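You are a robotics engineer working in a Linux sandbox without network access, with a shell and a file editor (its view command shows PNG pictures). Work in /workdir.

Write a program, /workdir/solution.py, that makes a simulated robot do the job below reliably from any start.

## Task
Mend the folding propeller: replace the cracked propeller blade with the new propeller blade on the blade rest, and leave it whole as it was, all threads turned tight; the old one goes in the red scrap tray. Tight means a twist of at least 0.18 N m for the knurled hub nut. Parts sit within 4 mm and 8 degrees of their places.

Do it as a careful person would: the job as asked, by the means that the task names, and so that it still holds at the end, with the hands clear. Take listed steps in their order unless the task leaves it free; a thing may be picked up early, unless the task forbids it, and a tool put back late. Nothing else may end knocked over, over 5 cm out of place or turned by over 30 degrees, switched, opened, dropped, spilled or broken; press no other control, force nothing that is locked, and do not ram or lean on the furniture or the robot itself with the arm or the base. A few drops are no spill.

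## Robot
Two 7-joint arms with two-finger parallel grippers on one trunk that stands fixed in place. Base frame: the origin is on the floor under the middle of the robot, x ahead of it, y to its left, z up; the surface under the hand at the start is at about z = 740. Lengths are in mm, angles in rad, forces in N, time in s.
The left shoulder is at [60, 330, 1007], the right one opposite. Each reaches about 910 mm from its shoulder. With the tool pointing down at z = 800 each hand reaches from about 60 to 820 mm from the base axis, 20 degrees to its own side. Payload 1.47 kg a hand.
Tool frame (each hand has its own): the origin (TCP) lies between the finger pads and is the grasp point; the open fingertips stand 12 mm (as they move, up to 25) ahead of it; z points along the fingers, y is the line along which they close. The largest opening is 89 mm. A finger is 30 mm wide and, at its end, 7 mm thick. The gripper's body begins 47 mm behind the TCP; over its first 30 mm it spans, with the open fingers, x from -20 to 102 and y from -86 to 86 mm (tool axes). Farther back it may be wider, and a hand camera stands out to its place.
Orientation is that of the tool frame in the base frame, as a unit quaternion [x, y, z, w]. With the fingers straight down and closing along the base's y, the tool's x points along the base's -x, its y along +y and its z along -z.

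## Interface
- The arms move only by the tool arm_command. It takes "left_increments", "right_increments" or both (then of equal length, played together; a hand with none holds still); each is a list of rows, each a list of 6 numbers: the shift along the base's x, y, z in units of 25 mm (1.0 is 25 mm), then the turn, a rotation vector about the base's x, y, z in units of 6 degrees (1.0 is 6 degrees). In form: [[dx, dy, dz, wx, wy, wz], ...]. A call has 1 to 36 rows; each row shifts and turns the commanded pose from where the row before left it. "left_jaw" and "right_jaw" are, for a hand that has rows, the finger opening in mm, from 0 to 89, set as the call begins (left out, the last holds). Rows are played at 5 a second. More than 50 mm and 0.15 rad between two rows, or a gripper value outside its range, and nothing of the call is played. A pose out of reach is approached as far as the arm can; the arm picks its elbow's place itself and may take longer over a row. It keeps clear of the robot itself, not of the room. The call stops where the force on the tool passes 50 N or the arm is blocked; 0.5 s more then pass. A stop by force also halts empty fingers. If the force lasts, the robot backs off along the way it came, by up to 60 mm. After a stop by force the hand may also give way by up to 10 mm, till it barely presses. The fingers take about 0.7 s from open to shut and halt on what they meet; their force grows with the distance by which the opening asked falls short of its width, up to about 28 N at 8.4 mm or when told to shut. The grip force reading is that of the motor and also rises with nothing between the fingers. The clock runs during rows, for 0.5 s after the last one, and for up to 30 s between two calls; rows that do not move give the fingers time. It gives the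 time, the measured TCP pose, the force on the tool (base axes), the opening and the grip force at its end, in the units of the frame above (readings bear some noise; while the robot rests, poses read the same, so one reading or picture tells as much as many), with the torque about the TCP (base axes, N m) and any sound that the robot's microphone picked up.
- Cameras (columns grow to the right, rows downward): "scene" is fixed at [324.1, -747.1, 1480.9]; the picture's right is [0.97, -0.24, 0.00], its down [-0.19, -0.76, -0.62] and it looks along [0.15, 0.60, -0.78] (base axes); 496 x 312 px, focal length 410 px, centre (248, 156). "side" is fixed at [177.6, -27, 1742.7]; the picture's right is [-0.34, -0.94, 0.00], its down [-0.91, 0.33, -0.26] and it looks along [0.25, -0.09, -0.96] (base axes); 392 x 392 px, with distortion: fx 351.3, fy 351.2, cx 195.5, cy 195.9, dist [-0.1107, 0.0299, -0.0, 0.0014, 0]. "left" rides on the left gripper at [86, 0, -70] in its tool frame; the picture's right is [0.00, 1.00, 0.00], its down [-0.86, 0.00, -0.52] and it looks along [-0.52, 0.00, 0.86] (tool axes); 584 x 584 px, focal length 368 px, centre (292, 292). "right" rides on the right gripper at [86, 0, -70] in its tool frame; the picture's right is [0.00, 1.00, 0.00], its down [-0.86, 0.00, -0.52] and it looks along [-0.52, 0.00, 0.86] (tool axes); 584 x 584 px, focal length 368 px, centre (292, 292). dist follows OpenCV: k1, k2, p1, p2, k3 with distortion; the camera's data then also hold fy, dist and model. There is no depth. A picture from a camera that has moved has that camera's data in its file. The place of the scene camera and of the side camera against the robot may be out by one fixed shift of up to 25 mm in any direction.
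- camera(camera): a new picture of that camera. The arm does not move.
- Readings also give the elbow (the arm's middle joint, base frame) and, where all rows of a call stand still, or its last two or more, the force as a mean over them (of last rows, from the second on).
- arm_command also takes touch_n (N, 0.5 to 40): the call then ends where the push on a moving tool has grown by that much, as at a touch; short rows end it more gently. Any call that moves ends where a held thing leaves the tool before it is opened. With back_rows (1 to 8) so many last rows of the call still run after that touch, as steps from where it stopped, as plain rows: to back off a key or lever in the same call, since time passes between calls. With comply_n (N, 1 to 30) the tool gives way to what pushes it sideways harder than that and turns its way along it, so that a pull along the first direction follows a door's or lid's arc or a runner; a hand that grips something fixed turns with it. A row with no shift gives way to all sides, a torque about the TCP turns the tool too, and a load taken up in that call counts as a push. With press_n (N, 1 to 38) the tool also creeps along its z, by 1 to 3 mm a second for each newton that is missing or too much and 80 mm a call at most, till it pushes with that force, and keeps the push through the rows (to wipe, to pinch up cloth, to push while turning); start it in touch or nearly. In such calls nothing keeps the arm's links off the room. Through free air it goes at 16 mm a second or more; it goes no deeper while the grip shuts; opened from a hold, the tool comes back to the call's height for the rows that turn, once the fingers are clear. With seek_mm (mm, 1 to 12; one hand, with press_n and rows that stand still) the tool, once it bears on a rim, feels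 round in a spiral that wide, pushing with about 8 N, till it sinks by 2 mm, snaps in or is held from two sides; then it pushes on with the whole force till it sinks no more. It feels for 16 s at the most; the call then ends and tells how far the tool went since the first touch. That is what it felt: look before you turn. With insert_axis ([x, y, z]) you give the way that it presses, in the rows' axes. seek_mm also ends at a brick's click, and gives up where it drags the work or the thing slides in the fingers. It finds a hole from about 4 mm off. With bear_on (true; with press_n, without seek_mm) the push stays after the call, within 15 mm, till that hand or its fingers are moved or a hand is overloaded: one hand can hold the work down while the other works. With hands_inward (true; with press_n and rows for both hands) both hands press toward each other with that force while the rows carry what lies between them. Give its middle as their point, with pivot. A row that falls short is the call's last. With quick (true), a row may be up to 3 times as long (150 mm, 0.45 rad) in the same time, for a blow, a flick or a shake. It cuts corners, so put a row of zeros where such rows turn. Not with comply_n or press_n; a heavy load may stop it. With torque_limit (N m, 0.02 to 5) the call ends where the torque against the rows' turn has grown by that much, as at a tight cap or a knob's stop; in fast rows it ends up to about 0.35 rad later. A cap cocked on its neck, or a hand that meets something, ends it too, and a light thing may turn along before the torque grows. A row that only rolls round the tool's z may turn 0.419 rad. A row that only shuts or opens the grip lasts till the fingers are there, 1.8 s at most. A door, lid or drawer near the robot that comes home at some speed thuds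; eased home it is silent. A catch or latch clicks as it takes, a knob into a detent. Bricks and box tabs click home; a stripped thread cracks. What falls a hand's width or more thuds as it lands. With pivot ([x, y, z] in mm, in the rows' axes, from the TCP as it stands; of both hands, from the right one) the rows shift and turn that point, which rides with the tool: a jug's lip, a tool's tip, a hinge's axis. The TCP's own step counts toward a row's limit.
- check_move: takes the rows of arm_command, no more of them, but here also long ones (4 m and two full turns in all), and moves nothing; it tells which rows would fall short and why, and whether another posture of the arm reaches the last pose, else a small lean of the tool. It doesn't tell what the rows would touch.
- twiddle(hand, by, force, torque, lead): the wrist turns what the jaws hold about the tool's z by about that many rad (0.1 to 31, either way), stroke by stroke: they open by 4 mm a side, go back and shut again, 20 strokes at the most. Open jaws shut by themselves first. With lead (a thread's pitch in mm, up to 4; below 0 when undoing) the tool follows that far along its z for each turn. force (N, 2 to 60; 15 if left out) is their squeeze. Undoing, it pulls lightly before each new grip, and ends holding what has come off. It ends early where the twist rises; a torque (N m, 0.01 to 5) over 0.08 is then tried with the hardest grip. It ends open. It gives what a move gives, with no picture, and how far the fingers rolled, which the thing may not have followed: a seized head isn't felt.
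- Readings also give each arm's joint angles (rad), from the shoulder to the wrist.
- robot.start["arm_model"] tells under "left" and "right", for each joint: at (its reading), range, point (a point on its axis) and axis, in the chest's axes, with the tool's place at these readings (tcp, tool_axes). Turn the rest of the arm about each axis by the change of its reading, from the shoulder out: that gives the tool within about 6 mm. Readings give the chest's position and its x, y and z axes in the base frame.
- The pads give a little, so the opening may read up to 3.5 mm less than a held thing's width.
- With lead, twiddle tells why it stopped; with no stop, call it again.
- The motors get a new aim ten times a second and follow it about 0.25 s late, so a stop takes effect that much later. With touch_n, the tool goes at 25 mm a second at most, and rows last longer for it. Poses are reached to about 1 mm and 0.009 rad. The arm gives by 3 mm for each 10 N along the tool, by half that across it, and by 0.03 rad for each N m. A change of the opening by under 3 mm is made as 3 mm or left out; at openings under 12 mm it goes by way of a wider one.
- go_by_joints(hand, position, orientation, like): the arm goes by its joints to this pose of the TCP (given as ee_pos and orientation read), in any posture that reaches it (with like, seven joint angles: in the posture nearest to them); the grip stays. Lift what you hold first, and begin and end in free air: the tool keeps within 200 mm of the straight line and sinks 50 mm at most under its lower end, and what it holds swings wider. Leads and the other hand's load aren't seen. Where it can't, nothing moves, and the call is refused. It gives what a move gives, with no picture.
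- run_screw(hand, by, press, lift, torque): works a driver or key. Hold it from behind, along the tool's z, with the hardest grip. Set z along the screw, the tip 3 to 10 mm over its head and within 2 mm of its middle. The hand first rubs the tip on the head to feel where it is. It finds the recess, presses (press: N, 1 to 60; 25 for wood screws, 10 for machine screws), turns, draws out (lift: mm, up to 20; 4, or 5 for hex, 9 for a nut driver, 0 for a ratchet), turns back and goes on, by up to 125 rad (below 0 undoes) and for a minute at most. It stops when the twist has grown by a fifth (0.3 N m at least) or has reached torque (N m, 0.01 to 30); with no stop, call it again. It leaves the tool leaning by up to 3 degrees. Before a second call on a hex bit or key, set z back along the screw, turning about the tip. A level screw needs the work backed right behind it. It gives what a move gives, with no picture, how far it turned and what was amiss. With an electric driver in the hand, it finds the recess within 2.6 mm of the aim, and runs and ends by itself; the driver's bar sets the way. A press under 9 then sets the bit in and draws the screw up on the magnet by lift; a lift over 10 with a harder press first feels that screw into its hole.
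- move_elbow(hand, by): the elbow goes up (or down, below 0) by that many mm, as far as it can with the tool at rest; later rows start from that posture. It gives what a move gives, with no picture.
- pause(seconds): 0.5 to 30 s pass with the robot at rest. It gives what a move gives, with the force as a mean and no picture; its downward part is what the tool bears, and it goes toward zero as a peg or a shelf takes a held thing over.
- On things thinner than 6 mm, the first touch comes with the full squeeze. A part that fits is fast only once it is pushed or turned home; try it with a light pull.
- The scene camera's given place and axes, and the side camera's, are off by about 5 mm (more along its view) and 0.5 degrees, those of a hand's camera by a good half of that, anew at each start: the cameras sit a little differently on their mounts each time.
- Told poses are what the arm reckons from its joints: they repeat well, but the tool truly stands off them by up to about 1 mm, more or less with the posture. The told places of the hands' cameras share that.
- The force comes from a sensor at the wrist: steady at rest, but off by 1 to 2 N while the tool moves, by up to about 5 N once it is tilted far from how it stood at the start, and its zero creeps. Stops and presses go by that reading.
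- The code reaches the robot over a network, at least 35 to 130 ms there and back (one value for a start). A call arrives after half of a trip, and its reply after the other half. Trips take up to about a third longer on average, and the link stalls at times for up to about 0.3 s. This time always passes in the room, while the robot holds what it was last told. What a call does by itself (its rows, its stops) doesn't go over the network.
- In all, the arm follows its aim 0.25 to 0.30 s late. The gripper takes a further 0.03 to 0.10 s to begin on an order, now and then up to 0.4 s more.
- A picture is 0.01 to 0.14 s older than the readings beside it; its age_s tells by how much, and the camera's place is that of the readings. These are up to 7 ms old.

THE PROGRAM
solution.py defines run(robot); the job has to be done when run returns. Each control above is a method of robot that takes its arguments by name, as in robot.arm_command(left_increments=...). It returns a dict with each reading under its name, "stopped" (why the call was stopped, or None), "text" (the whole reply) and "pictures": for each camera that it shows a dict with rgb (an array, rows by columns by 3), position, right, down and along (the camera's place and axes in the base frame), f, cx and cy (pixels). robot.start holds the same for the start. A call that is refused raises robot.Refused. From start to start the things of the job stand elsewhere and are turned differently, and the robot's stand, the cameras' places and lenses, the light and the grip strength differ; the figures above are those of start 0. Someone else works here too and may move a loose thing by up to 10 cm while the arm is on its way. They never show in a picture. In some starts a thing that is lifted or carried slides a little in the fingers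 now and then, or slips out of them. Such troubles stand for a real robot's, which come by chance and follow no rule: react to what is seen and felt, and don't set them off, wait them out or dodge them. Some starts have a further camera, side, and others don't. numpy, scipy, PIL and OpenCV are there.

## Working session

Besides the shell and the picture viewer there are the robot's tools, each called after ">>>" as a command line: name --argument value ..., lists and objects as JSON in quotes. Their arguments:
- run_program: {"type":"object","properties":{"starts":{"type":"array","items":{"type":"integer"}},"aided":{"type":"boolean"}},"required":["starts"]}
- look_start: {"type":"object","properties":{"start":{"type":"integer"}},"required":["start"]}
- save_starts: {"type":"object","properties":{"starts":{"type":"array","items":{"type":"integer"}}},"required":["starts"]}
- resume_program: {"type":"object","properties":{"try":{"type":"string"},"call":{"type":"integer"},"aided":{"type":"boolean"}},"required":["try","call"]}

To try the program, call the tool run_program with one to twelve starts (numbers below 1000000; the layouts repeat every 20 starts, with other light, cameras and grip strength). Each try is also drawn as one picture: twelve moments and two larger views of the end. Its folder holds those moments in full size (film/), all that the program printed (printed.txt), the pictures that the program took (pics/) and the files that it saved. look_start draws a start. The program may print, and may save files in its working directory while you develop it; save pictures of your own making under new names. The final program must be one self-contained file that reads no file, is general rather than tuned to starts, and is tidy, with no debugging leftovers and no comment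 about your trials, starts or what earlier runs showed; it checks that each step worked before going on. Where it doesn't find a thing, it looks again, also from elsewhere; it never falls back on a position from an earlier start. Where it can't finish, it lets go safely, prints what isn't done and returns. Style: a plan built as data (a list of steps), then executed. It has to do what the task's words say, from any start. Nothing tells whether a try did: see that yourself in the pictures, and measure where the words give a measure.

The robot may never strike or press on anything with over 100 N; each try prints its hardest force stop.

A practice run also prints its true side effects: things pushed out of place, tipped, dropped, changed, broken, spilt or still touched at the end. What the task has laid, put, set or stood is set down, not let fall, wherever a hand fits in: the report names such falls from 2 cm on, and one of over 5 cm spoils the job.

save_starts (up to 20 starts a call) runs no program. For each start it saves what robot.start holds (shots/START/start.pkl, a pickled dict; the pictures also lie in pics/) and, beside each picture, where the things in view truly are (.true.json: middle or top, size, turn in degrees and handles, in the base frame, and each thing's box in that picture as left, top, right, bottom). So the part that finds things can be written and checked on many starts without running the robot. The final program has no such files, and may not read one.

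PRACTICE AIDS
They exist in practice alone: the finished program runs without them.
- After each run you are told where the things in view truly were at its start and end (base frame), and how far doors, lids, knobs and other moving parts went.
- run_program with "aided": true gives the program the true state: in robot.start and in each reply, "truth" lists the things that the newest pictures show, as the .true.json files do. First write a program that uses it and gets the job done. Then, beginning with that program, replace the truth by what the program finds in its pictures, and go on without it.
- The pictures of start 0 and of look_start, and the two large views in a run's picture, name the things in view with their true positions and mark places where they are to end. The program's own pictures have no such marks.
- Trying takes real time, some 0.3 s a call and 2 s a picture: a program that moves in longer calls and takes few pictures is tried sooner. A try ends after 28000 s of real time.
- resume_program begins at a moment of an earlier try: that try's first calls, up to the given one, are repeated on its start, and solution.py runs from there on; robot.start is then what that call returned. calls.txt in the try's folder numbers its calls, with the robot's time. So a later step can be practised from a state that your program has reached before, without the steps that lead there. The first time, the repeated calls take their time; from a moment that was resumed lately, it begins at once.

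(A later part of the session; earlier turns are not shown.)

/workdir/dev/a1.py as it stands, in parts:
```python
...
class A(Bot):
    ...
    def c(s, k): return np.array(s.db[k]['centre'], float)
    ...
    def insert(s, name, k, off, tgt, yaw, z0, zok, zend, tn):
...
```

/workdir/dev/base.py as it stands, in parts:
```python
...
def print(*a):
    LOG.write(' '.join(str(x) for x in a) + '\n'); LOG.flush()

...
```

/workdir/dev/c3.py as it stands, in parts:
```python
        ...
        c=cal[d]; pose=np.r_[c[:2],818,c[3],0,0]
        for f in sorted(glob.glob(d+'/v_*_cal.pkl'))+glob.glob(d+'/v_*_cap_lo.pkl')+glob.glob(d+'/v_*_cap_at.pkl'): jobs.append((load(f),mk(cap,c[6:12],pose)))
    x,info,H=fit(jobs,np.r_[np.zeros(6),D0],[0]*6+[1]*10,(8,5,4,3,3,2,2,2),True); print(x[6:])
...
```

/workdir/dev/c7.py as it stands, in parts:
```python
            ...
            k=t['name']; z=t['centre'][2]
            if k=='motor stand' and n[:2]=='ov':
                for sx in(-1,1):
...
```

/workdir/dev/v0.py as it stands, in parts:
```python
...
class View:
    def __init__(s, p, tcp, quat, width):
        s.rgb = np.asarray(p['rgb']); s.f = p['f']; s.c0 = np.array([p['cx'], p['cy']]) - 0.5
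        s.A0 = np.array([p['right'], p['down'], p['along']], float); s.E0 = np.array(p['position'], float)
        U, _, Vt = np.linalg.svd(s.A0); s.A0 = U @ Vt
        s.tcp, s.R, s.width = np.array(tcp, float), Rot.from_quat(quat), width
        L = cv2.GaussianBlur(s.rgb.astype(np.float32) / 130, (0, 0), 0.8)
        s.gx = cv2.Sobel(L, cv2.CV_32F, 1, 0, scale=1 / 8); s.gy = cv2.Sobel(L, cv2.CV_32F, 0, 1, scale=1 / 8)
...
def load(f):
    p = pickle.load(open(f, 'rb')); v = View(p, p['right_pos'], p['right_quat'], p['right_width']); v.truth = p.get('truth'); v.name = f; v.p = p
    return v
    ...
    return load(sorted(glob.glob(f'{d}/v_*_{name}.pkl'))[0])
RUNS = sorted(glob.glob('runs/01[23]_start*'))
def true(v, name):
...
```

View /tmp/m.png

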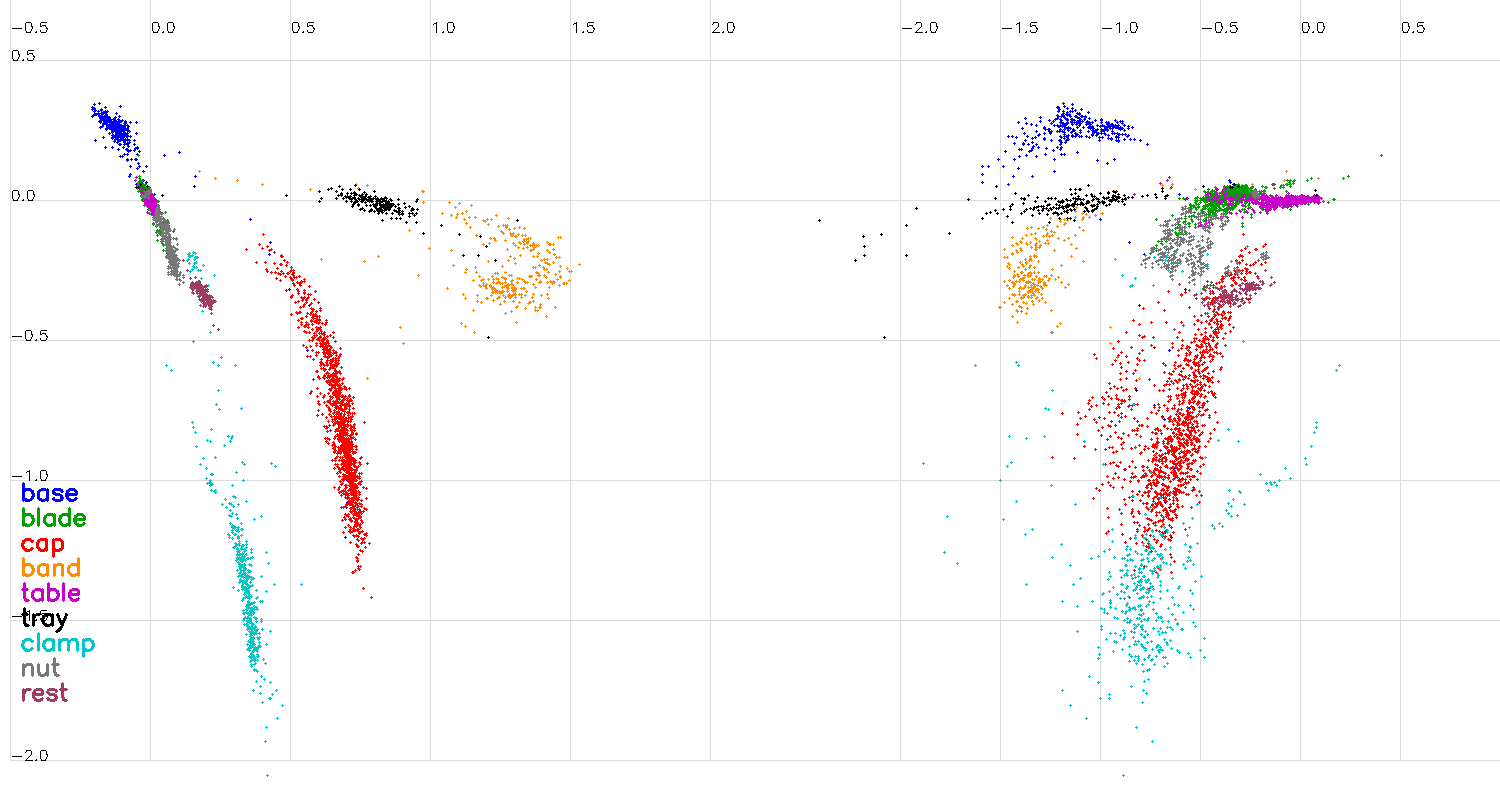

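```bash
cd /workdir; cat > dev/vis.py <<'EOF'
"""Mend the folding propeller: swap the cracked blade for the new one and rebuild the hub.

The right arm does the work and its hand camera does all the seeing: wire models of the parts
are fitted to the edges in its pictures. Lengths are in mm and angles in degrees. A pose is a
4 x 4 matrix. A part's frame stands at the middle of its underside (a blade's: under its eye)
with z up and x along it. The hand's frame stands at the TCP with z up the fingers, y along
their closing line and x away from the camera.
"""
import cv2
import numpy as np
from scipy.spatial.transform import Rotation

TABLE = 740.0
PIN_RADIUS = 27.0                            # from the shaft to each blade's pin
TOOL_TO_HAND = np.diag([-1.0, 1.0, -1.0])


# ---------------------------------------------------------------------------------- poses

def pose(x=0.0, y=0.0, z=0.0, yaw=0.0):
    return moved(np.eye(4), [x, y, z, 0, 0, yaw])


def moved(X, delta):
    """X shifted by delta[:3] and turned by the rotation vector delta[3:], in its own axes."""
    step = np.eye(4)
    step[:3, :3] = Rotation.from_rotvec(np.radians(delta[3:])).as_matrix()
    step[:3, 3] = delta[:3]
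    return X @ step


def apply(X, points):
    return np.asarray(points, float) @ X[:3, :3].T + X[:3, 3]


def inverse(X):
    return np.linalg.inv(X)


def yaw_of(X):
    return np.degrees(np.arctan2(X[1, 0], X[0, 0]))


def tilt_of(X):
    return np.degrees(np.arccos(np.clip(X[2, 2], -1, 1)))


def wrap(angle):
    return (angle + 180) % 360 - 180


def apart(A, B):
    """The horizontal distance between two poses."""
    return np.linalg.norm(A[:2, 3] - B[:2, 3])


def at_height(X, z):
    Y = X.copy()
    Y[2, 3] = z
    return Y


def levelled(X, z):
    return pose(X[0, 3], X[1, 3], z, yaw_of(X))


# --------------------------------------------------------------------------------- shapes

def along(line, count):
    """Evenly spaced points of a polyline, each row with its tangent: x, y, z, tx, ty, tz."""
    line = np.asarray(line, float)
    length = np.r_[0, np.cumsum(np.linalg.norm(np.diff(line, axis=0), axis=1))]

    def at(s):
        return np.stack([np.interp(s, length, column) for column in line.T], axis=1)

    s = (np.arange(count) + 0.5) / count * length[-1]
    tangent = at(s + 0.4) - at(s - 0.4)
    return np.c_[at(s), tangent / np.linalg.norm(tangent, axis=1, keepdims=True)]


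def oval(half_x, half_y, radius, z, count):
    """Edge points round a rectangle with rounded corners, anticlockwise."""
    angle = np.radians(np.arange(0.01, 361, 2.5))
    cos, sin = np.cos(angle), np.sin(angle)
    return along(np.c_[radius * cos + np.sign(cos) * (half_x - radius),
                       radius * sin + np.sign(sin) * (half_y - radius), np.full(len(cos), z)], count)


def circle(radius, z, count, x=0.0):
    return oval(radius, radius, radius, z, count) + [x, 0, 0, 0, 0, 0]


def facing(edges, eye):
    """Which points of an anticlockwise outline lie on a wall that faces the eye."""
    to_eye = eye - edges[:, :3]
    return to_eye[:, 0] * edges[:, 4] - to_eye[:, 1] * edges[:, 3] > 0


def unhidden(edges, eye, slabs):
    """The edge points not hidden by slabs, each (half_x, half_y, corner radius, bottom, top)."""
    points, hidden = edges[:, :3], np.zeros(len(edges), bool)
    for half_x, half_y, radius, bottom, top in slabs:
        low = np.maximum(bottom, points[:, 2])
        for share in (0.1, 0.5, 1.0):
            t = (low + share * (top - low) - points[:, 2]) / (eye[2] - points[:, 2])
            crossing = np.abs(points + t[:, None] * (eye - points))[:, :2]
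            outside = np.maximum(crossing - [half_x - radius, half_y - radius], 0)
            hidden |= (top > points[:, 2] + 0.5) & (np.hypot(*outside.T) < radius - 0.15)
    return edges[~hidden]


def silhouette(points, eye, count):
    """The outline of a convex body with these surface points, as the eye sees it."""
    ahead = points.mean(0) - eye
    axes = np.linalg.svd(ahead[None])[2]
    flat = (points - eye) @ axes[1:].T / ((points - eye) @ ahead)[:, None]
    hull = cv2.convexHull(np.float32(flat / np.abs(flat).max() * 1000), returnPoints=False)[:, 0]
    return along(points[np.r_[hull, hull[0]]], count)


BASE_TOP = oval(80, 55, 2, 12, 100)
HUB_PLATE = oval(39, 22, 19, 57.6, 60)
MOTOR = (30, 30, 30, 12, 50)
CLAMP_BOTTOM, CLAMP_TOP = oval(39, 22, 18.6, 0.5, 60), oval(39, 22, 18.6, 7.6, 60)
CLAMP_PIN_HOLES = np.r_[circle(3.5, 7.8, 12, PIN_RADIUS), circle(3.5, 7.8, 12, -PIN_RADIUS)]
CLAMP_BOSS = np.r_[circle(18.4, 14, 36), circle(3.2, 14, 12)]
NUT_BOTTOM, NUT_TOP = circle(13, 0, 40), np.r_[circle(13, 15, 40), circle(3.25, 15, 20)]
EYE_BOTTOM, EYE_TOP = circle(11, 0, 40), np.r_[circle(11, 12, 40), circle(3.2, 12, 20)]
CAP_SKIN = np.concatenate([circle(22, 0, 60)] + [circle(22 * np.cos(a), 22 + 25.2 * np.sin(a), 60)
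                                                 for a in np.radians(np.arange(0, 90, 5))])[:, :3]
TRAY_SKIN = np.r_[oval(119, 49.5, 10, 3, 200), oval(119.5, 50, 10, 29, 200)][:, :3]
# Sections of a blade: distance from the pin, half the width, rise of the leading edge.
AIRFOIL = np.array([[12, 6.6, 0.2], [24, 8, 0.6], [38, 11.2, 1.9], [52, 14.4, 4.3], [66, 15.5, 5.3],
                    [85, 15.4, 5.1], [115, 13.1, 3.5], [147, 10, 1.8], [160, 7.4, 1.1], [170, 2.7, 0.3]])
BLADE_RIM = np.r_[AIRFOIL * [1, -1, -1], AIRFOIL[::-1]] + [0, 0, 6]
BLADE_LINES = np.concatenate(
    [along(BLADE_RIM, 100)]
    + [along([[s, -w, 6.8 - w / 6], [s, w, 6.8 + w / 6]], 5)                 # the white stripes
       for s, w in ((147.1, 8), (153.9, 7), (158.5, 6), (165, 4))])


def base_edges(eye):
    """The stand's foot. Its near walls mirror the table, so only the far edges are sharp."""
    return unhidden(BASE_TOP[~facing(BASE_TOP, eye)], eye, [MOTOR])


def whole_stand_edges(eye):
    clamp = np.r_[CLAMP_TOP, CLAMP_PIN_HOLES] + [0, 0, 70, 0, 0, 0]
    cap = [(22, 22, 22, 78, 108), (18, 18, 18, 108, 118), (11, 11, 11, 118, 125)]
    return unhidden(np.r_[base_edges(eye), clamp], eye, cap)


def clamp_edges(eye):
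    edges = np.r_[CLAMP_BOTTOM[facing(CLAMP_BOTTOM, eye)], CLAMP_TOP, CLAMP_PIN_HOLES, CLAMP_BOSS]
    return unhidden(edges, eye, [(18.4, 18.4, 18.4, 8, 14)])


def nut_edges(eye):
    return np.r_[NUT_BOTTOM[facing(NUT_BOTTOM, eye)], NUT_TOP]


def blade_edges(eye):
    bottom = EYE_BOTTOM[facing(EYE_BOTTOM, eye) & (EYE_BOTTOM[:, 0] < 7)]
    return np.r_[bottom, EYE_TOP, unhidden(BLADE_LINES, eye, [(11, 11, 11, 0, 12)])]


class Shape:
    """How a thing looks: its edges from a given eye point, its colour and its plan view."""

    def __init__(self, edges, colour, plan, level, yaws, cell):
        self.edges, self.colour = edges, colour
        self.plan = plan[:, :2]              # its outline from above
        self.level = level                   # the height at which that outline shows
        self.yaws, self.cell = yaws, cell    # the steps of a search for it


HALF_TURN, FULL_TURN = np.arange(0, 180, 5), np.arange(0, 360, 4)
BASE = Shape(base_edges, 'blue', BASE_TOP, 12, HALF_TURN, 3)
WHOLE_STAND = Shape(whole_stand_edges, 'blue', BASE_TOP, 12, HALF_TURN, 3)
TRAY = Shape(lambda eye: silhouette(TRAY_SKIN, eye, 120), 'red', TRAY_SKIN[200:], 24, HALF_TURN, 4)
CAP = Shape(lambda eye: silhouette(CAP_SKIN, eye, 120), 'orange', CAP_SKIN[:60], 21, [0], 2)
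CLAMP = Shape(clamp_edges, 'gold', CLAMP_TOP, 7, HALF_TURN[::2], 2)
NUT = Shape(nut_edges, 'grey', NUT_TOP[:40], 15, [0], 1)
BLADE = Shape(blade_edges, 'grey', np.r_[BLADE_RIM, EYE_TOP[5:35, :3]], 8, FULL_TURN, 2)


# ------------------------------------------------------------------------------- pictures

class View:
    """A picture of the hand camera, with the hand's pose and opening when it was taken."""

    def __init__(self, picture, hand, opening, mount, tint=None):
        self.rgb = np.asarray(picture['rgb'])[..., :3].astype(np.float32)
        self.focal, self.centre = picture['f'], np.array([picture['cx'], picture['cy']]) - 0.5
        told = np.eye(4)
        told[:3, :3] = Rotation.from_matrix(
            np.c_[picture['right'], picture['down'], picture['along']]).as_matrix()
        told[:3, 3] = picture['position']
        self.camera, self.hand, self.opening = moved(told, mount), hand, opening
        upper = self.rgb[:int(0.6 * len(self.rgb)):2, ::2].reshape(-1, 3)
        pale = (upper.min(1) >= 0.65 * upper.max(1)) & (upper.sum(1) >= np.percentile(upper.sum(1), 40))
        white = np.median(upper[pale] if pale.any() else upper, axis=0) + 1     # the table's colour
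        self.tint = white / white[1] if tint is None else tint
        self.white = self.tint * white[1]
        smooth = cv2.GaussianBlur(self.rgb / white[1], (0, 0), 0.8)
        self.slope = [cv2.Sobel(smooth, cv2.CV_32F, 1 - k, k, scale=1 / 8) for k in (0, 1)]

    def project(self, points):
        q = apply(inverse(self.camera), points)
        return self.focal * q[:, :2] / np.maximum(q[:, 2:], 1) + self.centre

    def shows(self, points):
        """Which points lie in the picture and are not behind the fingers."""
        u, v = self.project(points).T
        rows, columns = self.rgb.shape[:2]
        inside = (u > 4) & (u < columns - 5) & (v > 4) & (v < rows - 22)
        eye = apply(inverse(self.hand), self.camera[:3, 3])
        ray = apply(inverse(self.hand), points) - eye
        tips = np.interp(self.opening, [44, 60, 89], [26, 23, 14])
        t = np.minimum((15 - eye[0]) / np.maximum(ray[:, 0], 1e-6),
                       (eye[2] + tips) / np.maximum(-ray[:, 2], 1e-6))
        end = eye + np.minimum(t, 1)[:, None] * ray
        return inside & ~((end[:, 0] > -16.5) & (np.abs(end[:, 1]) > self.opening / 2 - 1))

    def sharpness(self, pixels, normals, offsets):
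        """The strength of edges across the normals, at these offsets from the pixels."""
        where = np.float32(pixels[:, None] + offsets[None, :, None] * normals[:, None])
        du, dv = (cv2.remap(s, where[..., 0], where[..., 1], cv2.INTER_LINEAR) for s in self.slope)
        nu, nv = normals[:, 0, None, None], normals[:, 1, None, None]
        across, lengthwise = du * nu + dv * nv, dv * nu - du * nv
        return np.maximum(np.linalg.norm(across, axis=2) - 0.7 * np.linalg.norm(lengthwise, axis=2), 0)

    def sample(self, grid):
        """The colours at a grid of points, as shares of the table's, and which of them are seen."""
        points = grid.reshape(-1, 3)
        where = np.float32(self.project(points)).reshape(*grid.shape[:2], 2)
        rgb = cv2.remap(cv2.GaussianBlur(self.rgb, (0, 0), 0.7), where[..., 0], where[..., 1],
                        cv2.INTER_LINEAR, borderMode=cv2.BORDER_REPLICATE)
        return np.float32((rgb + 8) / (self.white + 8)), self.shows(points).reshape(grid.shape[:2])

    def share(self, colour, points):
        """The share of the points in view that have this colour."""
        rgb, seen = self.sample(np.asarray(points)[None])
        return (coloured(rgb, colour) & seen).sum() / max(seen.sum(), 1)


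def coloured(rgb, colour):
    light = np.log(rgb[..., 1])
    red, blue = np.log(rgb[..., 0]) - light, np.log(rgb[..., 2]) - light
    return {'blue': (blue > 0.11) & (red < -0.02) & (light < -0.5),
            'red': (red > 0.5) & (blue > -0.33 * red),
            'orange': (red > 0.43) & (red < 0.95) & (blue < -0.38 * red),
            'gold': (red > 0.05) & (red < 0.48) & (blue < -0.55),
            'grey': (abs(red) < 0.12) & (abs(blue + 0.1) < 0.21) & (light < -0.15) & (light > -1.1),
            'table': (abs(red) < 0.08) & (abs(blue + 0.06) < 0.14) & (light > -0.65)}[colour]


def plane_grid(x_range, y_range, z, cell):
    x, y = np.meshgrid(np.arange(*x_range, cell), np.arange(*y_range, cell))
    return np.dstack([x, y, np.full(x.shape, z)]).astype(float)


def edge_field(rgb):
    """Edge strength from 0 to 1, as a vector at twice the angle of the edge's normal."""
    smooth = cv2.GaussianBlur(rgb, (0, 0), 0.7)
    dx, dy = (cv2.Sobel(smooth, cv2.CV_32F, 1 - k, k, scale=1 / 8) for k in (0, 1))
    energy = (dx * dx + dy * dy).sum(2)
    field = np.dstack([(dx * dx - dy * dy).sum(2), 2 * (dx * dy).sum(2)])
    return field / (energy + 0.002)[..., None]


def match_edges(shape, X, view, reach):
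    """Pair the shape's edge points with the picture's edges up to reach pixels away.

    Returns the points (in the shape's and in the camera's frame), their normals in the picture,
    the distances to the edges found, and those edges' strength from 0 to 1.
    """
    edges = shape.edges(apply(inverse(X), view.camera[:3, 3]))
    edges = edges[view.shows(apply(X, edges[:, :3]))]
    if len(edges) < 5:
        return None
    points = apply(X, edges[:, :3])
    pixels = view.project(points)
    tangent = view.project(apply(X, edges[:, :3] + 0.2 * edges[:, 3:])) - pixels
    normals = tangent[:, ::-1] * [1, -1] / (np.linalg.norm(tangent, axis=1, keepdims=True) + 1e-9)
    offsets = np.arange(-reach - 1, reach + 1.1, 0.5)
    profile = view.sharpness(pixels, normals, offsets)
    middle = profile[:, 2:-2]
    strength = middle / (middle + 0.02) * (middle >= profile[:, 1:-3]) * (middle > profile[:, 3:-1])
    row, best = np.arange(len(edges)), (strength * np.exp(-0.5 * (offsets[2:-2] / reach) ** 2)).argmax(1)
    before, peak, after = (profile[row, best + k] for k in (0, 2, 4))
    fraction = np.clip(0.5 * (before - after) / np.minimum(before - 2 * peak + after, -1e-6), -0.5, 0.5)
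    return (edges[:, :3], apply(inverse(view.camera), points), normals,
            offsets[best + 2] + fraction, strength[row, best])


def fit(shape, views, guess, spread, reach=10, mount_spread=(0,) * 6):
    """The shape's pose that suits the views best, and the shift of the camera on its mount.

    The spreads say how far each may be off along and about its own axes; 0 holds it fixed.
    """
    spreads = np.r_[spread, mount_spread].astype(float)
    free = spreads > 0
    cameras, delta = [view.camera for view in views], np.zeros(12)
    for r in [r for r in (16, 13, 10, 7, 5, 4, 3) if r <= reach] + [2, 2, 1.5, 1.5]:
        X = moved(guess, delta[:6])
        normal = np.diag(spreads[free] ** -2)
        pull = -normal @ delta[free]
        for view, camera in zip(views, cameras):
            view.camera = moved(camera, delta[6:])
            matches = match_edges(shape, X, view, r)
            if matches is None:
                continue
            points, q, normals, miss, strength = matches
            push = view.focal / q[:, 2:] * np.c_[normals, -(normals * q[:, :2]).sum(1) / q[:, 2]]
            own = push @ (inverse(view.camera) @ X)[:3, :3]
            J = np.c_[own, np.radians(np.cross(points, own)), -push, -np.radians(np.cross(q, push))][:, free]
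            weight = strength ** 2 / (1 + (2 * miss / r) ** 2) / max(0.6, 0.3 * r) ** 2
            normal += J.T @ (weight[:, None] * J)
            pull += J.T @ (weight * miss)
        delta[free] += np.linalg.solve(normal, pull)
    for view, camera in zip(views, cameras):
        view.camera = camera
    return moved(guess, delta[:6]), delta[6:]


def support(shape, X, view, needed=0.6):
    """From 0 to 1: how well the picture's edges bear out the shape at this pose.

    It is marked down where less than the needed share of the shape is in view.
    """
    matches = match_edges(shape, X, view, 2)
    if matches is None:
        return 0.0
    miss, strength = matches[3:]
    whole = len(shape.edges(apply(inverse(X), view.camera[:3, 3])))
    return float((np.minimum(1.6 * strength, 1) * np.exp(-miss ** 2 / 2)).sum() / max(len(miss), needed * whole))


def inner_points(shape, X):
    middle = shape.plan.mean(0)
    flat = np.concatenate([middle + k * (shape.plan - middle) for k in (0.6, 0.8)])
    return apply(X, np.c_[flat, np.full(len(flat), shape.level)])


def candidates(shape, view, z, middle, radius, count=4):
    """The likeliest level poses of the shape within radius of middle, standing at height z."""
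    cell, centre = shape.cell, (shape.plan.max(0) + shape.plan.min(0)) / 2
    half = int(np.linalg.norm(shape.plan - centre, axis=1).max() / cell) + 6
    span = radius + half * cell + np.linalg.norm(centre)
    grid = plane_grid(middle[0] + np.array([-span, span]), middle[1] + np.array([-span, span]),
                      z + shape.level, cell)
    rgb, seen = view.sample(grid)
    layers = np.float32(np.dstack([edge_field(rgb), coloured(rgb, shape.colour)]) * seen[..., None])
    layers = cv2.GaussianBlur(layers, (0, 0), 0.8)
    edges = shape.edges(np.array([0.01, 0.02, 1e4]))
    best, best_yaw = np.full(grid.shape[:2], -1.0), np.zeros(grid.shape[:2])
    for yaw in shape.yaws:
        turn = pose(yaw=yaw)[:2, :2]
        body = np.zeros((2 * half + 1,) * 2, np.float32)
        cv2.fillPoly(body, [np.int32(np.round((shape.plan - centre) @ turn.T / cell)) + half], 1)
        fringe = cv2.dilate(body, np.ones((9, 9))) - body
        template = np.zeros(body.shape + (3,), np.float32)
        template[..., 2] = 0.6 * (body / body.sum() - 0.7 * fringe / fringe.sum())
        column, row = np.int32(np.round((edges[:, :2] - centre) @ turn.T / cell)).T + half
        angle = 2 * (np.arctan2(edges[:, 4], edges[:, 3]) + np.radians(yaw + 90))
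        np.add.at(template, (row, column), np.c_[np.cos(angle), np.sin(angle), 0 * angle] / len(edges))
        score = cv2.matchTemplate(layers, template, cv2.TM_CCORR)
        score = np.pad(score, half, constant_values=-1)
        best_yaw[score > best] = yaw
        best = np.maximum(best, score)
    found = []
    while len(found) < count and best.max() > 0.15:
        row, column = np.unravel_index(best.argmax(), best.shape)
        found.append(pose(*grid[row, column, :2], z, best_yaw[row, column]) @ pose(*-centre))
        cv2.circle(best, (int(column), int(row)), max(half // 3, 4), -1.0, -1)
    return found
EOF
cat > dev/t0.py <<'EOF'
import sys,pickle,glob,os,time; sys.path.insert(0,'dev')
from vis import *
np.set_printoptions(precision=2,suppress=True,linewidth=200)
RUNS=sorted(glob.glob('runs/01[23]_start*'))
def load(f,mount=np.zeros(6),tint=None):
    p=pickle.load(open(f,'rb')); H=np.eye(4); H[:3,:3]=Rotation.from_quat(p['right_quat']).as_matrix()@TOOL_TO_HAND; H[:3,3]=p['right_pos']
    v=View(p,H,p['right_width'],mount,tint); v.truth=p.get('truth'); v.name=f; return v
def true(v,name): return [t for t in v.truth if t['name']==name and 'centre' in t]
def e6(X): return np.r_[X[:3,3],Rotation.from_matrix(X[:3,:3]).as_euler('ZYX',degrees=True)[::-1]]
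class Run:
    def __init__(s,d):
        s.d=d; s.mount=np.zeros(6); s.tint=None; s.tint=s.get('ov1').tint
        V=[load(f,s.mount,s.tint) for f in sorted(glob.glob(d+'/v_*_cal.pkl'))]; t=true(V[2],'motor stand')[0]
        X0=pose(*t['centre'][:2],740,t['yaw']); ms=[3,3,3,.25,.25,.25]
        X,s.mount=fit(WHOLE_STAND,V,X0,[5,5,0,0,0,3],16,ms)
        V=[load(f,s.mount,s.tint) for f in sorted(glob.glob(d+'/v_*_cal.pkl')+glob.glob(d+'/v_*_ov?.pkl'))]
        s.X,m=fit(WHOLE_STAND,V,X,[5,5,0,0,0,3],5,ms); s.mount=s.mount+m
    def has(s,n): return bool(glob.glob(f'{s.d}/v_*_{n}.pkl'))
    def get(s,n): return load(sorted(glob.glob(f'{s.d}/v_*_{n}.pkl'))[0],s.mount,s.tint)
def runs():
    if not os.path.exists('/tmp/runs.pkl'): pickle.dump([Run(d).__dict__ for d in RUNS],open('/tmp/runs.pkl','wb'))
    out=[]
    for q in pickle.load(open('/tmp/runs.pkl','rb')): r=Run.__new__(Run); r.__dict__=q; out.append(r)
    return out
def draw(v,shape,X,S=450,txt=''):
    m=match_edges(shape,X,v,2)
    if m is None: return cv2.resize(v.rgb[...,::-1].astype(np.uint8),(S,S))
    uv=v.project(apply(X,m[0])); c=(uv.min(0)+uv.max(0))/2; r=(uv.max(0)-uv.min(0)).max()/2+12
    k=S/(2*r); M=np.array([[k,0,-k*(c[0]-r)],[0,k,-k*(c[1]-r)]])
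    im=cv2.warpAffine(v.rgb[...,::-1].astype(np.uint8),M,(S,S),flags=cv2.INTER_CUBIC)
    for p,d,w in zip(uv,m[3],m[4]): cv2.circle(im,tuple(int(round(a)) for a in (M[:,:2]@p+M[:,2])),1,(0,255,0) if w>.3 and abs(d)<1 else (255,0,255),-1)
    cv2.putText(im,v.name[9:-4]+' '+txt,(2,14),0,0.45,(0,255,255),1); return im
def sheet(T,n,out='/tmp/m.png'):
    T=list(T)
    while len(T)%n: T.append(T[0]*0)
    cv2.imwrite(out,np.vstack([np.hstack(T[i:i+n]) for i in range(0,len(T),n)]))
EOF
cat > dev/t1.py <<'EOF'
from t0 import *
R=runs(); print(np.mean([r.mount for r in R],0),np.std([r.mount for r in R],0))
# in-hand while seated vs hub estimate
for name,shape,seat,sp in [('cap_grip',CAP,pose(z=78),[3,1,3,1,3,0]),('cap2_in',CAP,pose(z=78),[3,1,3,1,3,0]),('clamp_grip',CLAMP,pose(z=70),[3,1,3,1,3,1]),('clamp2_in',CLAMP,pose(z=70),[3,1,3,1,3,1]),('old_grip',BLADE,pose(27,0,58),[3,1,3,2,3,3]),('new_in',BLADE,pose(27,0,58),[3,1,3,2,3,3]),('nut2_in',NUT,pose(z=90),[3,1,3,1,3,0])]:
    E=[];Sp=[]
    for r in R:
        if not r.has(name): continue
        v=r.get(name); X0=r.X@seat; X,_=fit(shape,[v],X0,sp,7); E.append(e6(inverse(X0)@X)); Sp.append(support(shape,X,v))
    print(f'{name:11s}',len(E),'mean',np.mean(E,0),'sd',np.std(E,0),'sup',np.min(Sp).round(2),np.mean(Sp).round(2))
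for name in ['nut_hi','clamp_hi','old_hi','new_over','new_near','clamp2_over','clamp2_near','nut2_over','cap2_over','cap2_near']:
    E=[];Sp=[]
    for r in R:
        if not r.has(name): continue
        v=r.get(name); X,_=fit(BASE,[v],r.X,[3,3,0,0,0,2],5); E.append(e6(inverse(r.X)@X)); Sp.append(support(BASE,X,v))
    print(f'{name:11s}',len(E),'mean',np.mean(E,0),'sd',np.std(E,0),'sup',np.min(Sp).round(2),np.mean(Sp).round(2))
EOF
rm -f /tmp/runs.pkl; time python dev/t1.py
```

```text
[-0.28  0.81 -0.81  0.12 -0.02  0.02] [1.6  1.97 3.98 0.19 0.24 0.19]
cap_grip    16 mean [ 0.72  0.2  -0.94  0.08  1.22  0.  ] sd [0.23 0.57 0.22 0.14 0.74 0.  ] sup 0.71 0.84
cap2_in     13 mean [ 0.93  0.13  0.22 -0.31  1.56 -0.01] sd [0.41 0.42 0.35 0.9  1.25 0.04] sup 0.51 0.82
clamp_grip  16 mean [ 0.09  0.16  0.34 -0.01  0.14 -0.02] sd [0.27 0.34 0.34 0.36 0.13 0.2 ] sup 0.72 0.79
clamp2_in   13 mean [ 0.19  0.2   0.38 -0.17  0.02  0.  ] sd [0.4  0.38 0.36 0.75 0.2  0.44] sup 0.74 0.8
old_grip    16 mean [ 1.26  0.1  -0.51  0.12  1.77  0.22] sd [0.46 0.34 0.32 0.67 1.   0.62] sup 0.63 0.67
new_in      14 mean [ 1.07  0.05 -0.53 -0.55  0.74 -0.23] sd [0.93 0.4  1.04 1.79 0.75 0.93] sup 0.3 0.64
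nut2_in     13 mean [ 0.42 -0.11 -0.15 -0.14  0.47 -0.  ] sd [0.46 0.31 0.38 0.11 0.37 0.  ] sup 0.37 0.85
nut_hi      16 mean [0.38 0.01 0.   0.   0.   0.01] sd [0.24 0.21 0.   0.   0.   0.03] sup 0.81 0.9
clamp_hi    16 mean [ 0.52 -0.05  0.    0.    0.    0.01] sd [0.26 0.19 0.   0.   0.   0.03] sup 0.85 0.89
old_hi      16 mean [ 0.32 -0.02  0.    0.    0.    0.01] sd [0.21 0.21 0.   0.   0.   0.03] sup 0.86 0.89
new_over    16 mean [0.35 0.04 0.   0.   0.   0.01] sd [0.24 0.21 0.   0.   0.   0.04] sup 0.89 0.92
new_near    16 mean [0.01 0.   0.   0.   0.   0.02] sd [1.03 0.17 0.   0.   0.   0.04] sup 0.71 0.8
clamp2_over 13 mean [0.48 0.07 0.   0.   0.   0.02] sd [1.89 0.21 0.   0.   0.   0.05] sup 0.73 0.76
clamp2_near 13 mean [ 0.88 -0.06  0.    0.    0.    0.02] sd [1.67 0.22 0.   0.   0.   0.05] sup 0.77 0.83
nut2_over   13 mean [ 0.54 -0.07  0.    0.    0.    0.  ] sd [0.34 0.23 0.   0.   0.   0.05] sup 0.84 0.88
cap2_over   13 mean [ 0.44 -0.07  0.    0.    0.    0.01] sd [0.4  0.22 0.   0.   0.   0.07] sup 0.8 0.84
cap2_near   13 mean [ 0.   -0.06  0.    0.    0.    0.06] sd [0.9  0.19 0.   0.   0.   0.07] sup 0.65 0.69
real	0m12.403s
user	0m10.617s
sys	0m1.176s
```

```bash
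cd /workdir; python - <<'EOF'
s=open('dev/vis.py').read()
s=s.replace('''def facing(edges, eye):
    """Which points of an anticlockwise outline lie on a wall that faces the eye."""
    to_eye = eye - edges[:, :3]
    return to_eye[:, 0] * edges[:, 4] - to_eye[:, 1] * edges[:, 3] > 0''','''def facing(edges, eye, margin=0):
    """Which points of an anticlockwise outline lie on a wall that faces the eye."""
    to_eye = eye - edges[:, :3]
    return to_eye[:, 0] * edges[:, 4] - to_eye[:, 1] * edges[:, 3] > margin''')
s=s.replace("BASE_TOP[~facing(BASE_TOP, eye)]","BASE_TOP[~facing(BASE_TOP, eye, 15)]")
open('dev/vis.py','w').write(s)
EOF
cat > dev/t2.py <<'EOF'
from t0 import *
import vis
R=runs()
VV={n:[(r,r.get(n)) for r in R if r.has(n)] for n in ['cap_grip','cap2_in','cap_lo','cap_done','old_grip','new_in','old_at','new_done']}
def ev(name,shape,seat,sp):
    E=[];Sp=[]
    for r,v in VV[name]:
        X0=r.X@seat; X,_=fit(shape,[v],X0,sp,7); E.append(e6(inverse(X0)@X)); Sp.append(support(shape,X,v))
    print(f'  {name:11s}',len(E),'med',np.median(E,0),'sd',np.std(E,0),'sup',np.min(Sp).round(2),np.mean(Sp).round(2)); return E
for rr,z0,h in [(22,22,25.2),(21.85,22,25.6),(21.85,21,26.6),(21.85,23,24.6),(21.85,22,26)]:
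    skin=np.concatenate([circle(rr,0,60)]+[circle(rr*np.cos(a),z0+h*np.sin(a),60) for a in np.radians(np.arange(0,90,5))])[:,:3]
    S=Shape(lambda eye: silhouette(skin,eye,120),'orange',skin[:60],21,[0],2); print(rr,z0,h)
    for n in ['cap_grip','cap2_in','cap_lo']: ev(n,S,pose(z=78),[3,1,3,1,3,0])
ims=[]
for r,v in VV['old_grip'][:4]+VV['new_in'][:4]:
    X0=r.X@pose(27,0,58); X,_=fit(BLADE,[v],X0,[3,1,3,2,3,3],7); print(e6(inverse(X0)@X)); ims.append(draw(v,Shape(lambda e:blade_edges(e)[:95],0,EYE_TOP,0,0,0),X))
for n in ['old_at','new_done']: ev(n,BLADE,pose(27,0,58),[3,1,3,2,3,3])
sheet(ims,4)
EOF
rm /tmp/runs.pkl; python dev/t2.py
```

```text
22 22 25.2
  cap_grip    16 med [ 0.73  0.05 -0.83  0.11  1.11  0.  ] sd [0.23 0.57 0.22 0.15 0.72 0.  ] sup 0.71 0.84
  cap2_in     13 med [ 0.82  0.26  0.38 -0.15  1.51 -0.  ] sd [0.42 0.42 0.37 0.9  1.24 0.04] sup 0.51 0.82
  cap_lo      16 med [ 0.33  0.02  0.73 -0.06 -3.03  0.  ] sd [0.21 0.21 0.4  0.13 0.55 0.  ] sup 0.89 0.93
21.85 22 25.6
  cap_grip    16 med [ 0.66  0.04 -0.7   0.04 -0.46 -0.  ] sd [0.25 0.57 0.36 0.3  1.43 0.  ] sup 0.68 0.8
  cap2_in     13 med [ 0.77  0.23  0.41 -0.14  0.48  0.  ] sd [0.41 0.42 0.41 0.84 1.63 0.03] sup 0.52 0.78
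  cap_lo      16 med [-0.08  0.02  1.48 -0.05 -3.7   0.  ] sd [0.21 0.21 0.4  0.13 0.55 0.  ] sup 0.89 0.92
21.85 21 26.6
  cap_grip    16 med [ 0.56  0.03 -0.03  0.17 -2.05 -0.  ] sd [0.24 0.58 0.59 0.4  1.79 0.01] sup 0.68 0.78
  cap2_in     13 med [ 0.66  0.25  1.01 -0.17 -1.21  0.  ] sd [0.41 0.41 0.59 0.92 2.26 0.03] sup 0.51 0.77
  cap_lo      16 med [-0.27  0.01  2.06 -0.06 -3.67  0.  ] sd [0.21 0.21 0.41 0.13 0.61 0.  ] sup 0.9 0.92
21.85 23 24.6
  cap_grip    16 med [ 0.75  0.05 -1.45  0.02  1.66  0.  ] sd [0.25 0.56 0.24 0.27 1.16 0.01] sup 0.67 0.8
  cap2_in     13 med [ 0.83  0.29 -0.27 -0.19  2.42 -0.  ] sd [0.39 0.45 0.33 0.85 1.49 0.05] sup 0.51 0.79
  cap_lo      16 med [ 0.12  0.03  0.95 -0.03 -3.75  0.  ] sd [0.21 0.21 0.4  0.12 0.51 0.  ] sup 0.87 0.91
21.85 22 26
  cap_grip    16 med [ 0.94  0.07 -0.93  0.01 -1.63  0.  ] sd [0.32 0.58 0.57 0.45 2.25 0.01] sup 0.67 0.77
  cap2_in     13 med [ 1.07  0.3   0.03 -0.16 -0.06  0.  ] sd [0.38 0.46 0.54 0.96 2.4  0.04] sup 0.55 0.76
  cap_lo      16 med [-0.02  0.02  1.37 -0.04 -4.01  0.  ] sd [0.21 0.21 0.4  0.14 0.55 0.  ] sup 0.89 0.91
[ 1.1  -0.53 -0.19  0.87  0.68  1.3 ]
[ 1.44  0.63 -1.09 -0.68  0.89 -0.05]
[ 0.66 -0.18 -0.35 -0.06  2.71  0.12]
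[ 1.6   0.22 -0.48  0.73  1.89 -0.45]
[-1.8  -0.71  2.95 -1.2  -0.31 -1.79]
[ 1.61 -0.14 -0.84 -1.57  0.81 -0.8 ]
[ 1.1   0.75 -1.    5.01  0.91  2.39]
[ 1.13  0.24 -0.28 -1.8   0.57  0.26]
  old_at      16 med [0.66 0.04 0.11 0.31 3.38 0.06] sd [0.33 0.27 0.2  0.41 0.14 0.17] sup 0.7 0.73
  new_done    14 med [ 0.61  0.27 -0.18  1.49  1.95 -0.36] sd [0.31 0.3  0.47 0.87 0.55 1.09] sup 0.4 0.69
```

View /tmp/m.png

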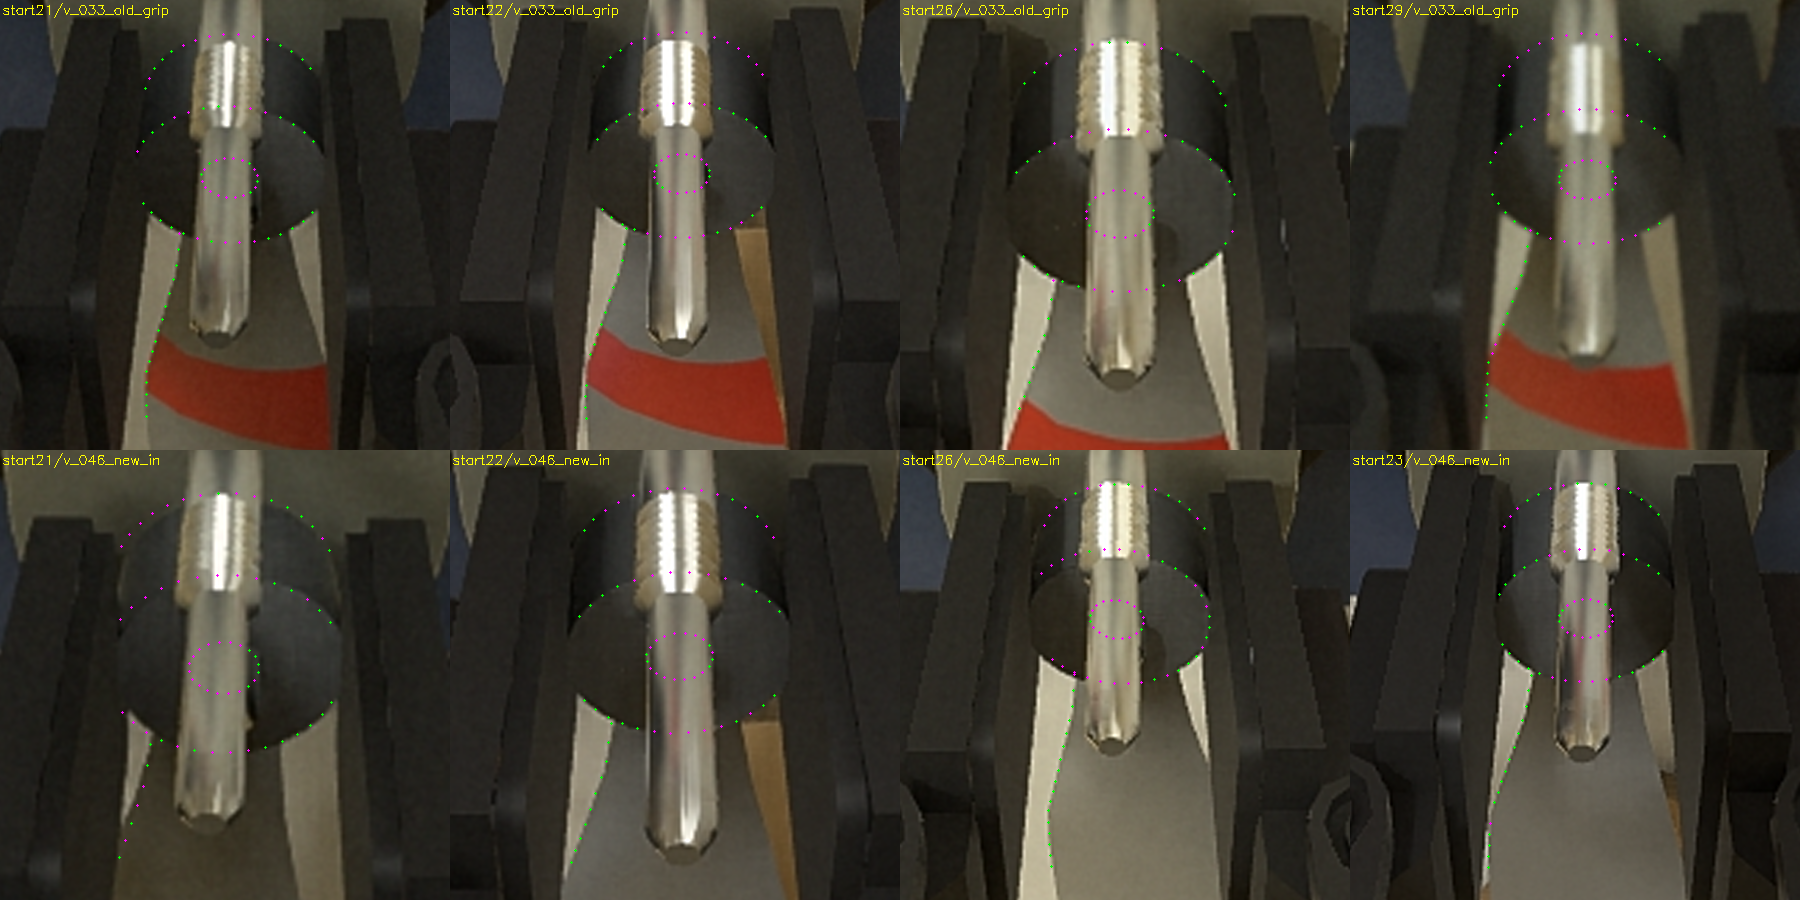

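```bash
cd /workdir; cat > dev/t2.py <<'EOF'
from t0 import *
from scipy.optimize import minimize
R=runs()
VV={n:[(r,r.get(n)) for r in R if r.has(n)] for n in ['cap_grip','cap2_in','cap_lo','cap_at','cal']}
def mk(D):
    rr,z0,h,p,q=D; a=np.radians(np.arange(0,90,4.))
    skin=np.concatenate([circle(rr,0,60)]+[circle(rr*np.cos(t)**p,z0+h*np.sin(t)**q,60) for t in a])[:,:3]
    return Shape(lambda eye: silhouette(skin,eye,120),'orange',skin[:60],21,[0],2)
def cost(D):
    S=mk(D); return -np.mean([support(S,r.X@pose(z=78.3),v) for n in('cap_at','cap_lo','cal') for r,v in VV[n][::2]])
o=minimize(cost,[22,22,25.5,1.05,1],method='Nelder-Mead',options=dict(maxfev=120,initial_simplex=np.array([22,22,25.5,1.05,1])+np.r_[np.zeros((1,5)),np.diag([.2,1.5,1,.1,.1])])); print(o.x,o.fun,cost([22,22,25.2,1,1]))
def ev(name,shape,seat,sp):
    E=[];Sp=[]
    for r,v in VV[name]:
        X0=r.X@seat; X,_=fit(shape,[v],X0,sp,7); E.append(e6(inverse(X0)@X)); Sp.append(support(shape,X,v))
    print(f'  {name:11s}',len(E),'med',np.median(E,0),'sd',np.std(E,0),'sup',np.min(Sp).round(2),np.mean(Sp).round(2)); return E
for n in ['cap_grip','cap2_in','cap_at','cap_lo']: ev(n,mk(o.x),pose(z=78),[3,1,3,1,3,0])
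sheet([draw(v,mk(o.x),r.X@pose(z=78.3)) for n in('cap_at','cap_grip') for r,v in VV[n][4:8]],4)
EOF
python dev/t2.py
```

```text
[21.98 22.29 25.3   1.17  1.02] -0.7760846442188424 -0.7075372894214603
  cap_grip    16 med [ 0.34  0.07  0.2   0.16  0.24 -0.  ] sd [0.22 0.58 0.3  0.15 0.68 0.  ] sup 0.69 0.85
  cap2_in     13 med [ 0.44  0.25  1.35 -0.16 -0.1  -0.  ] sd [0.39 0.45 0.43 1.1  1.7  0.06] sup 0.55 0.84
  cap_at      16 med [0.16 0.17 0.21 0.14 0.51 0.  ] sd [0.19 0.21 0.19 0.1  0.44 0.  ] sup 0.87 0.91
  cap_lo      16 med [ 0.06  0.02  1.19 -0.06 -1.93  0.  ] sd [0.2  0.21 0.4  0.13 0.56 0.  ] sup 0.91 0.94
```

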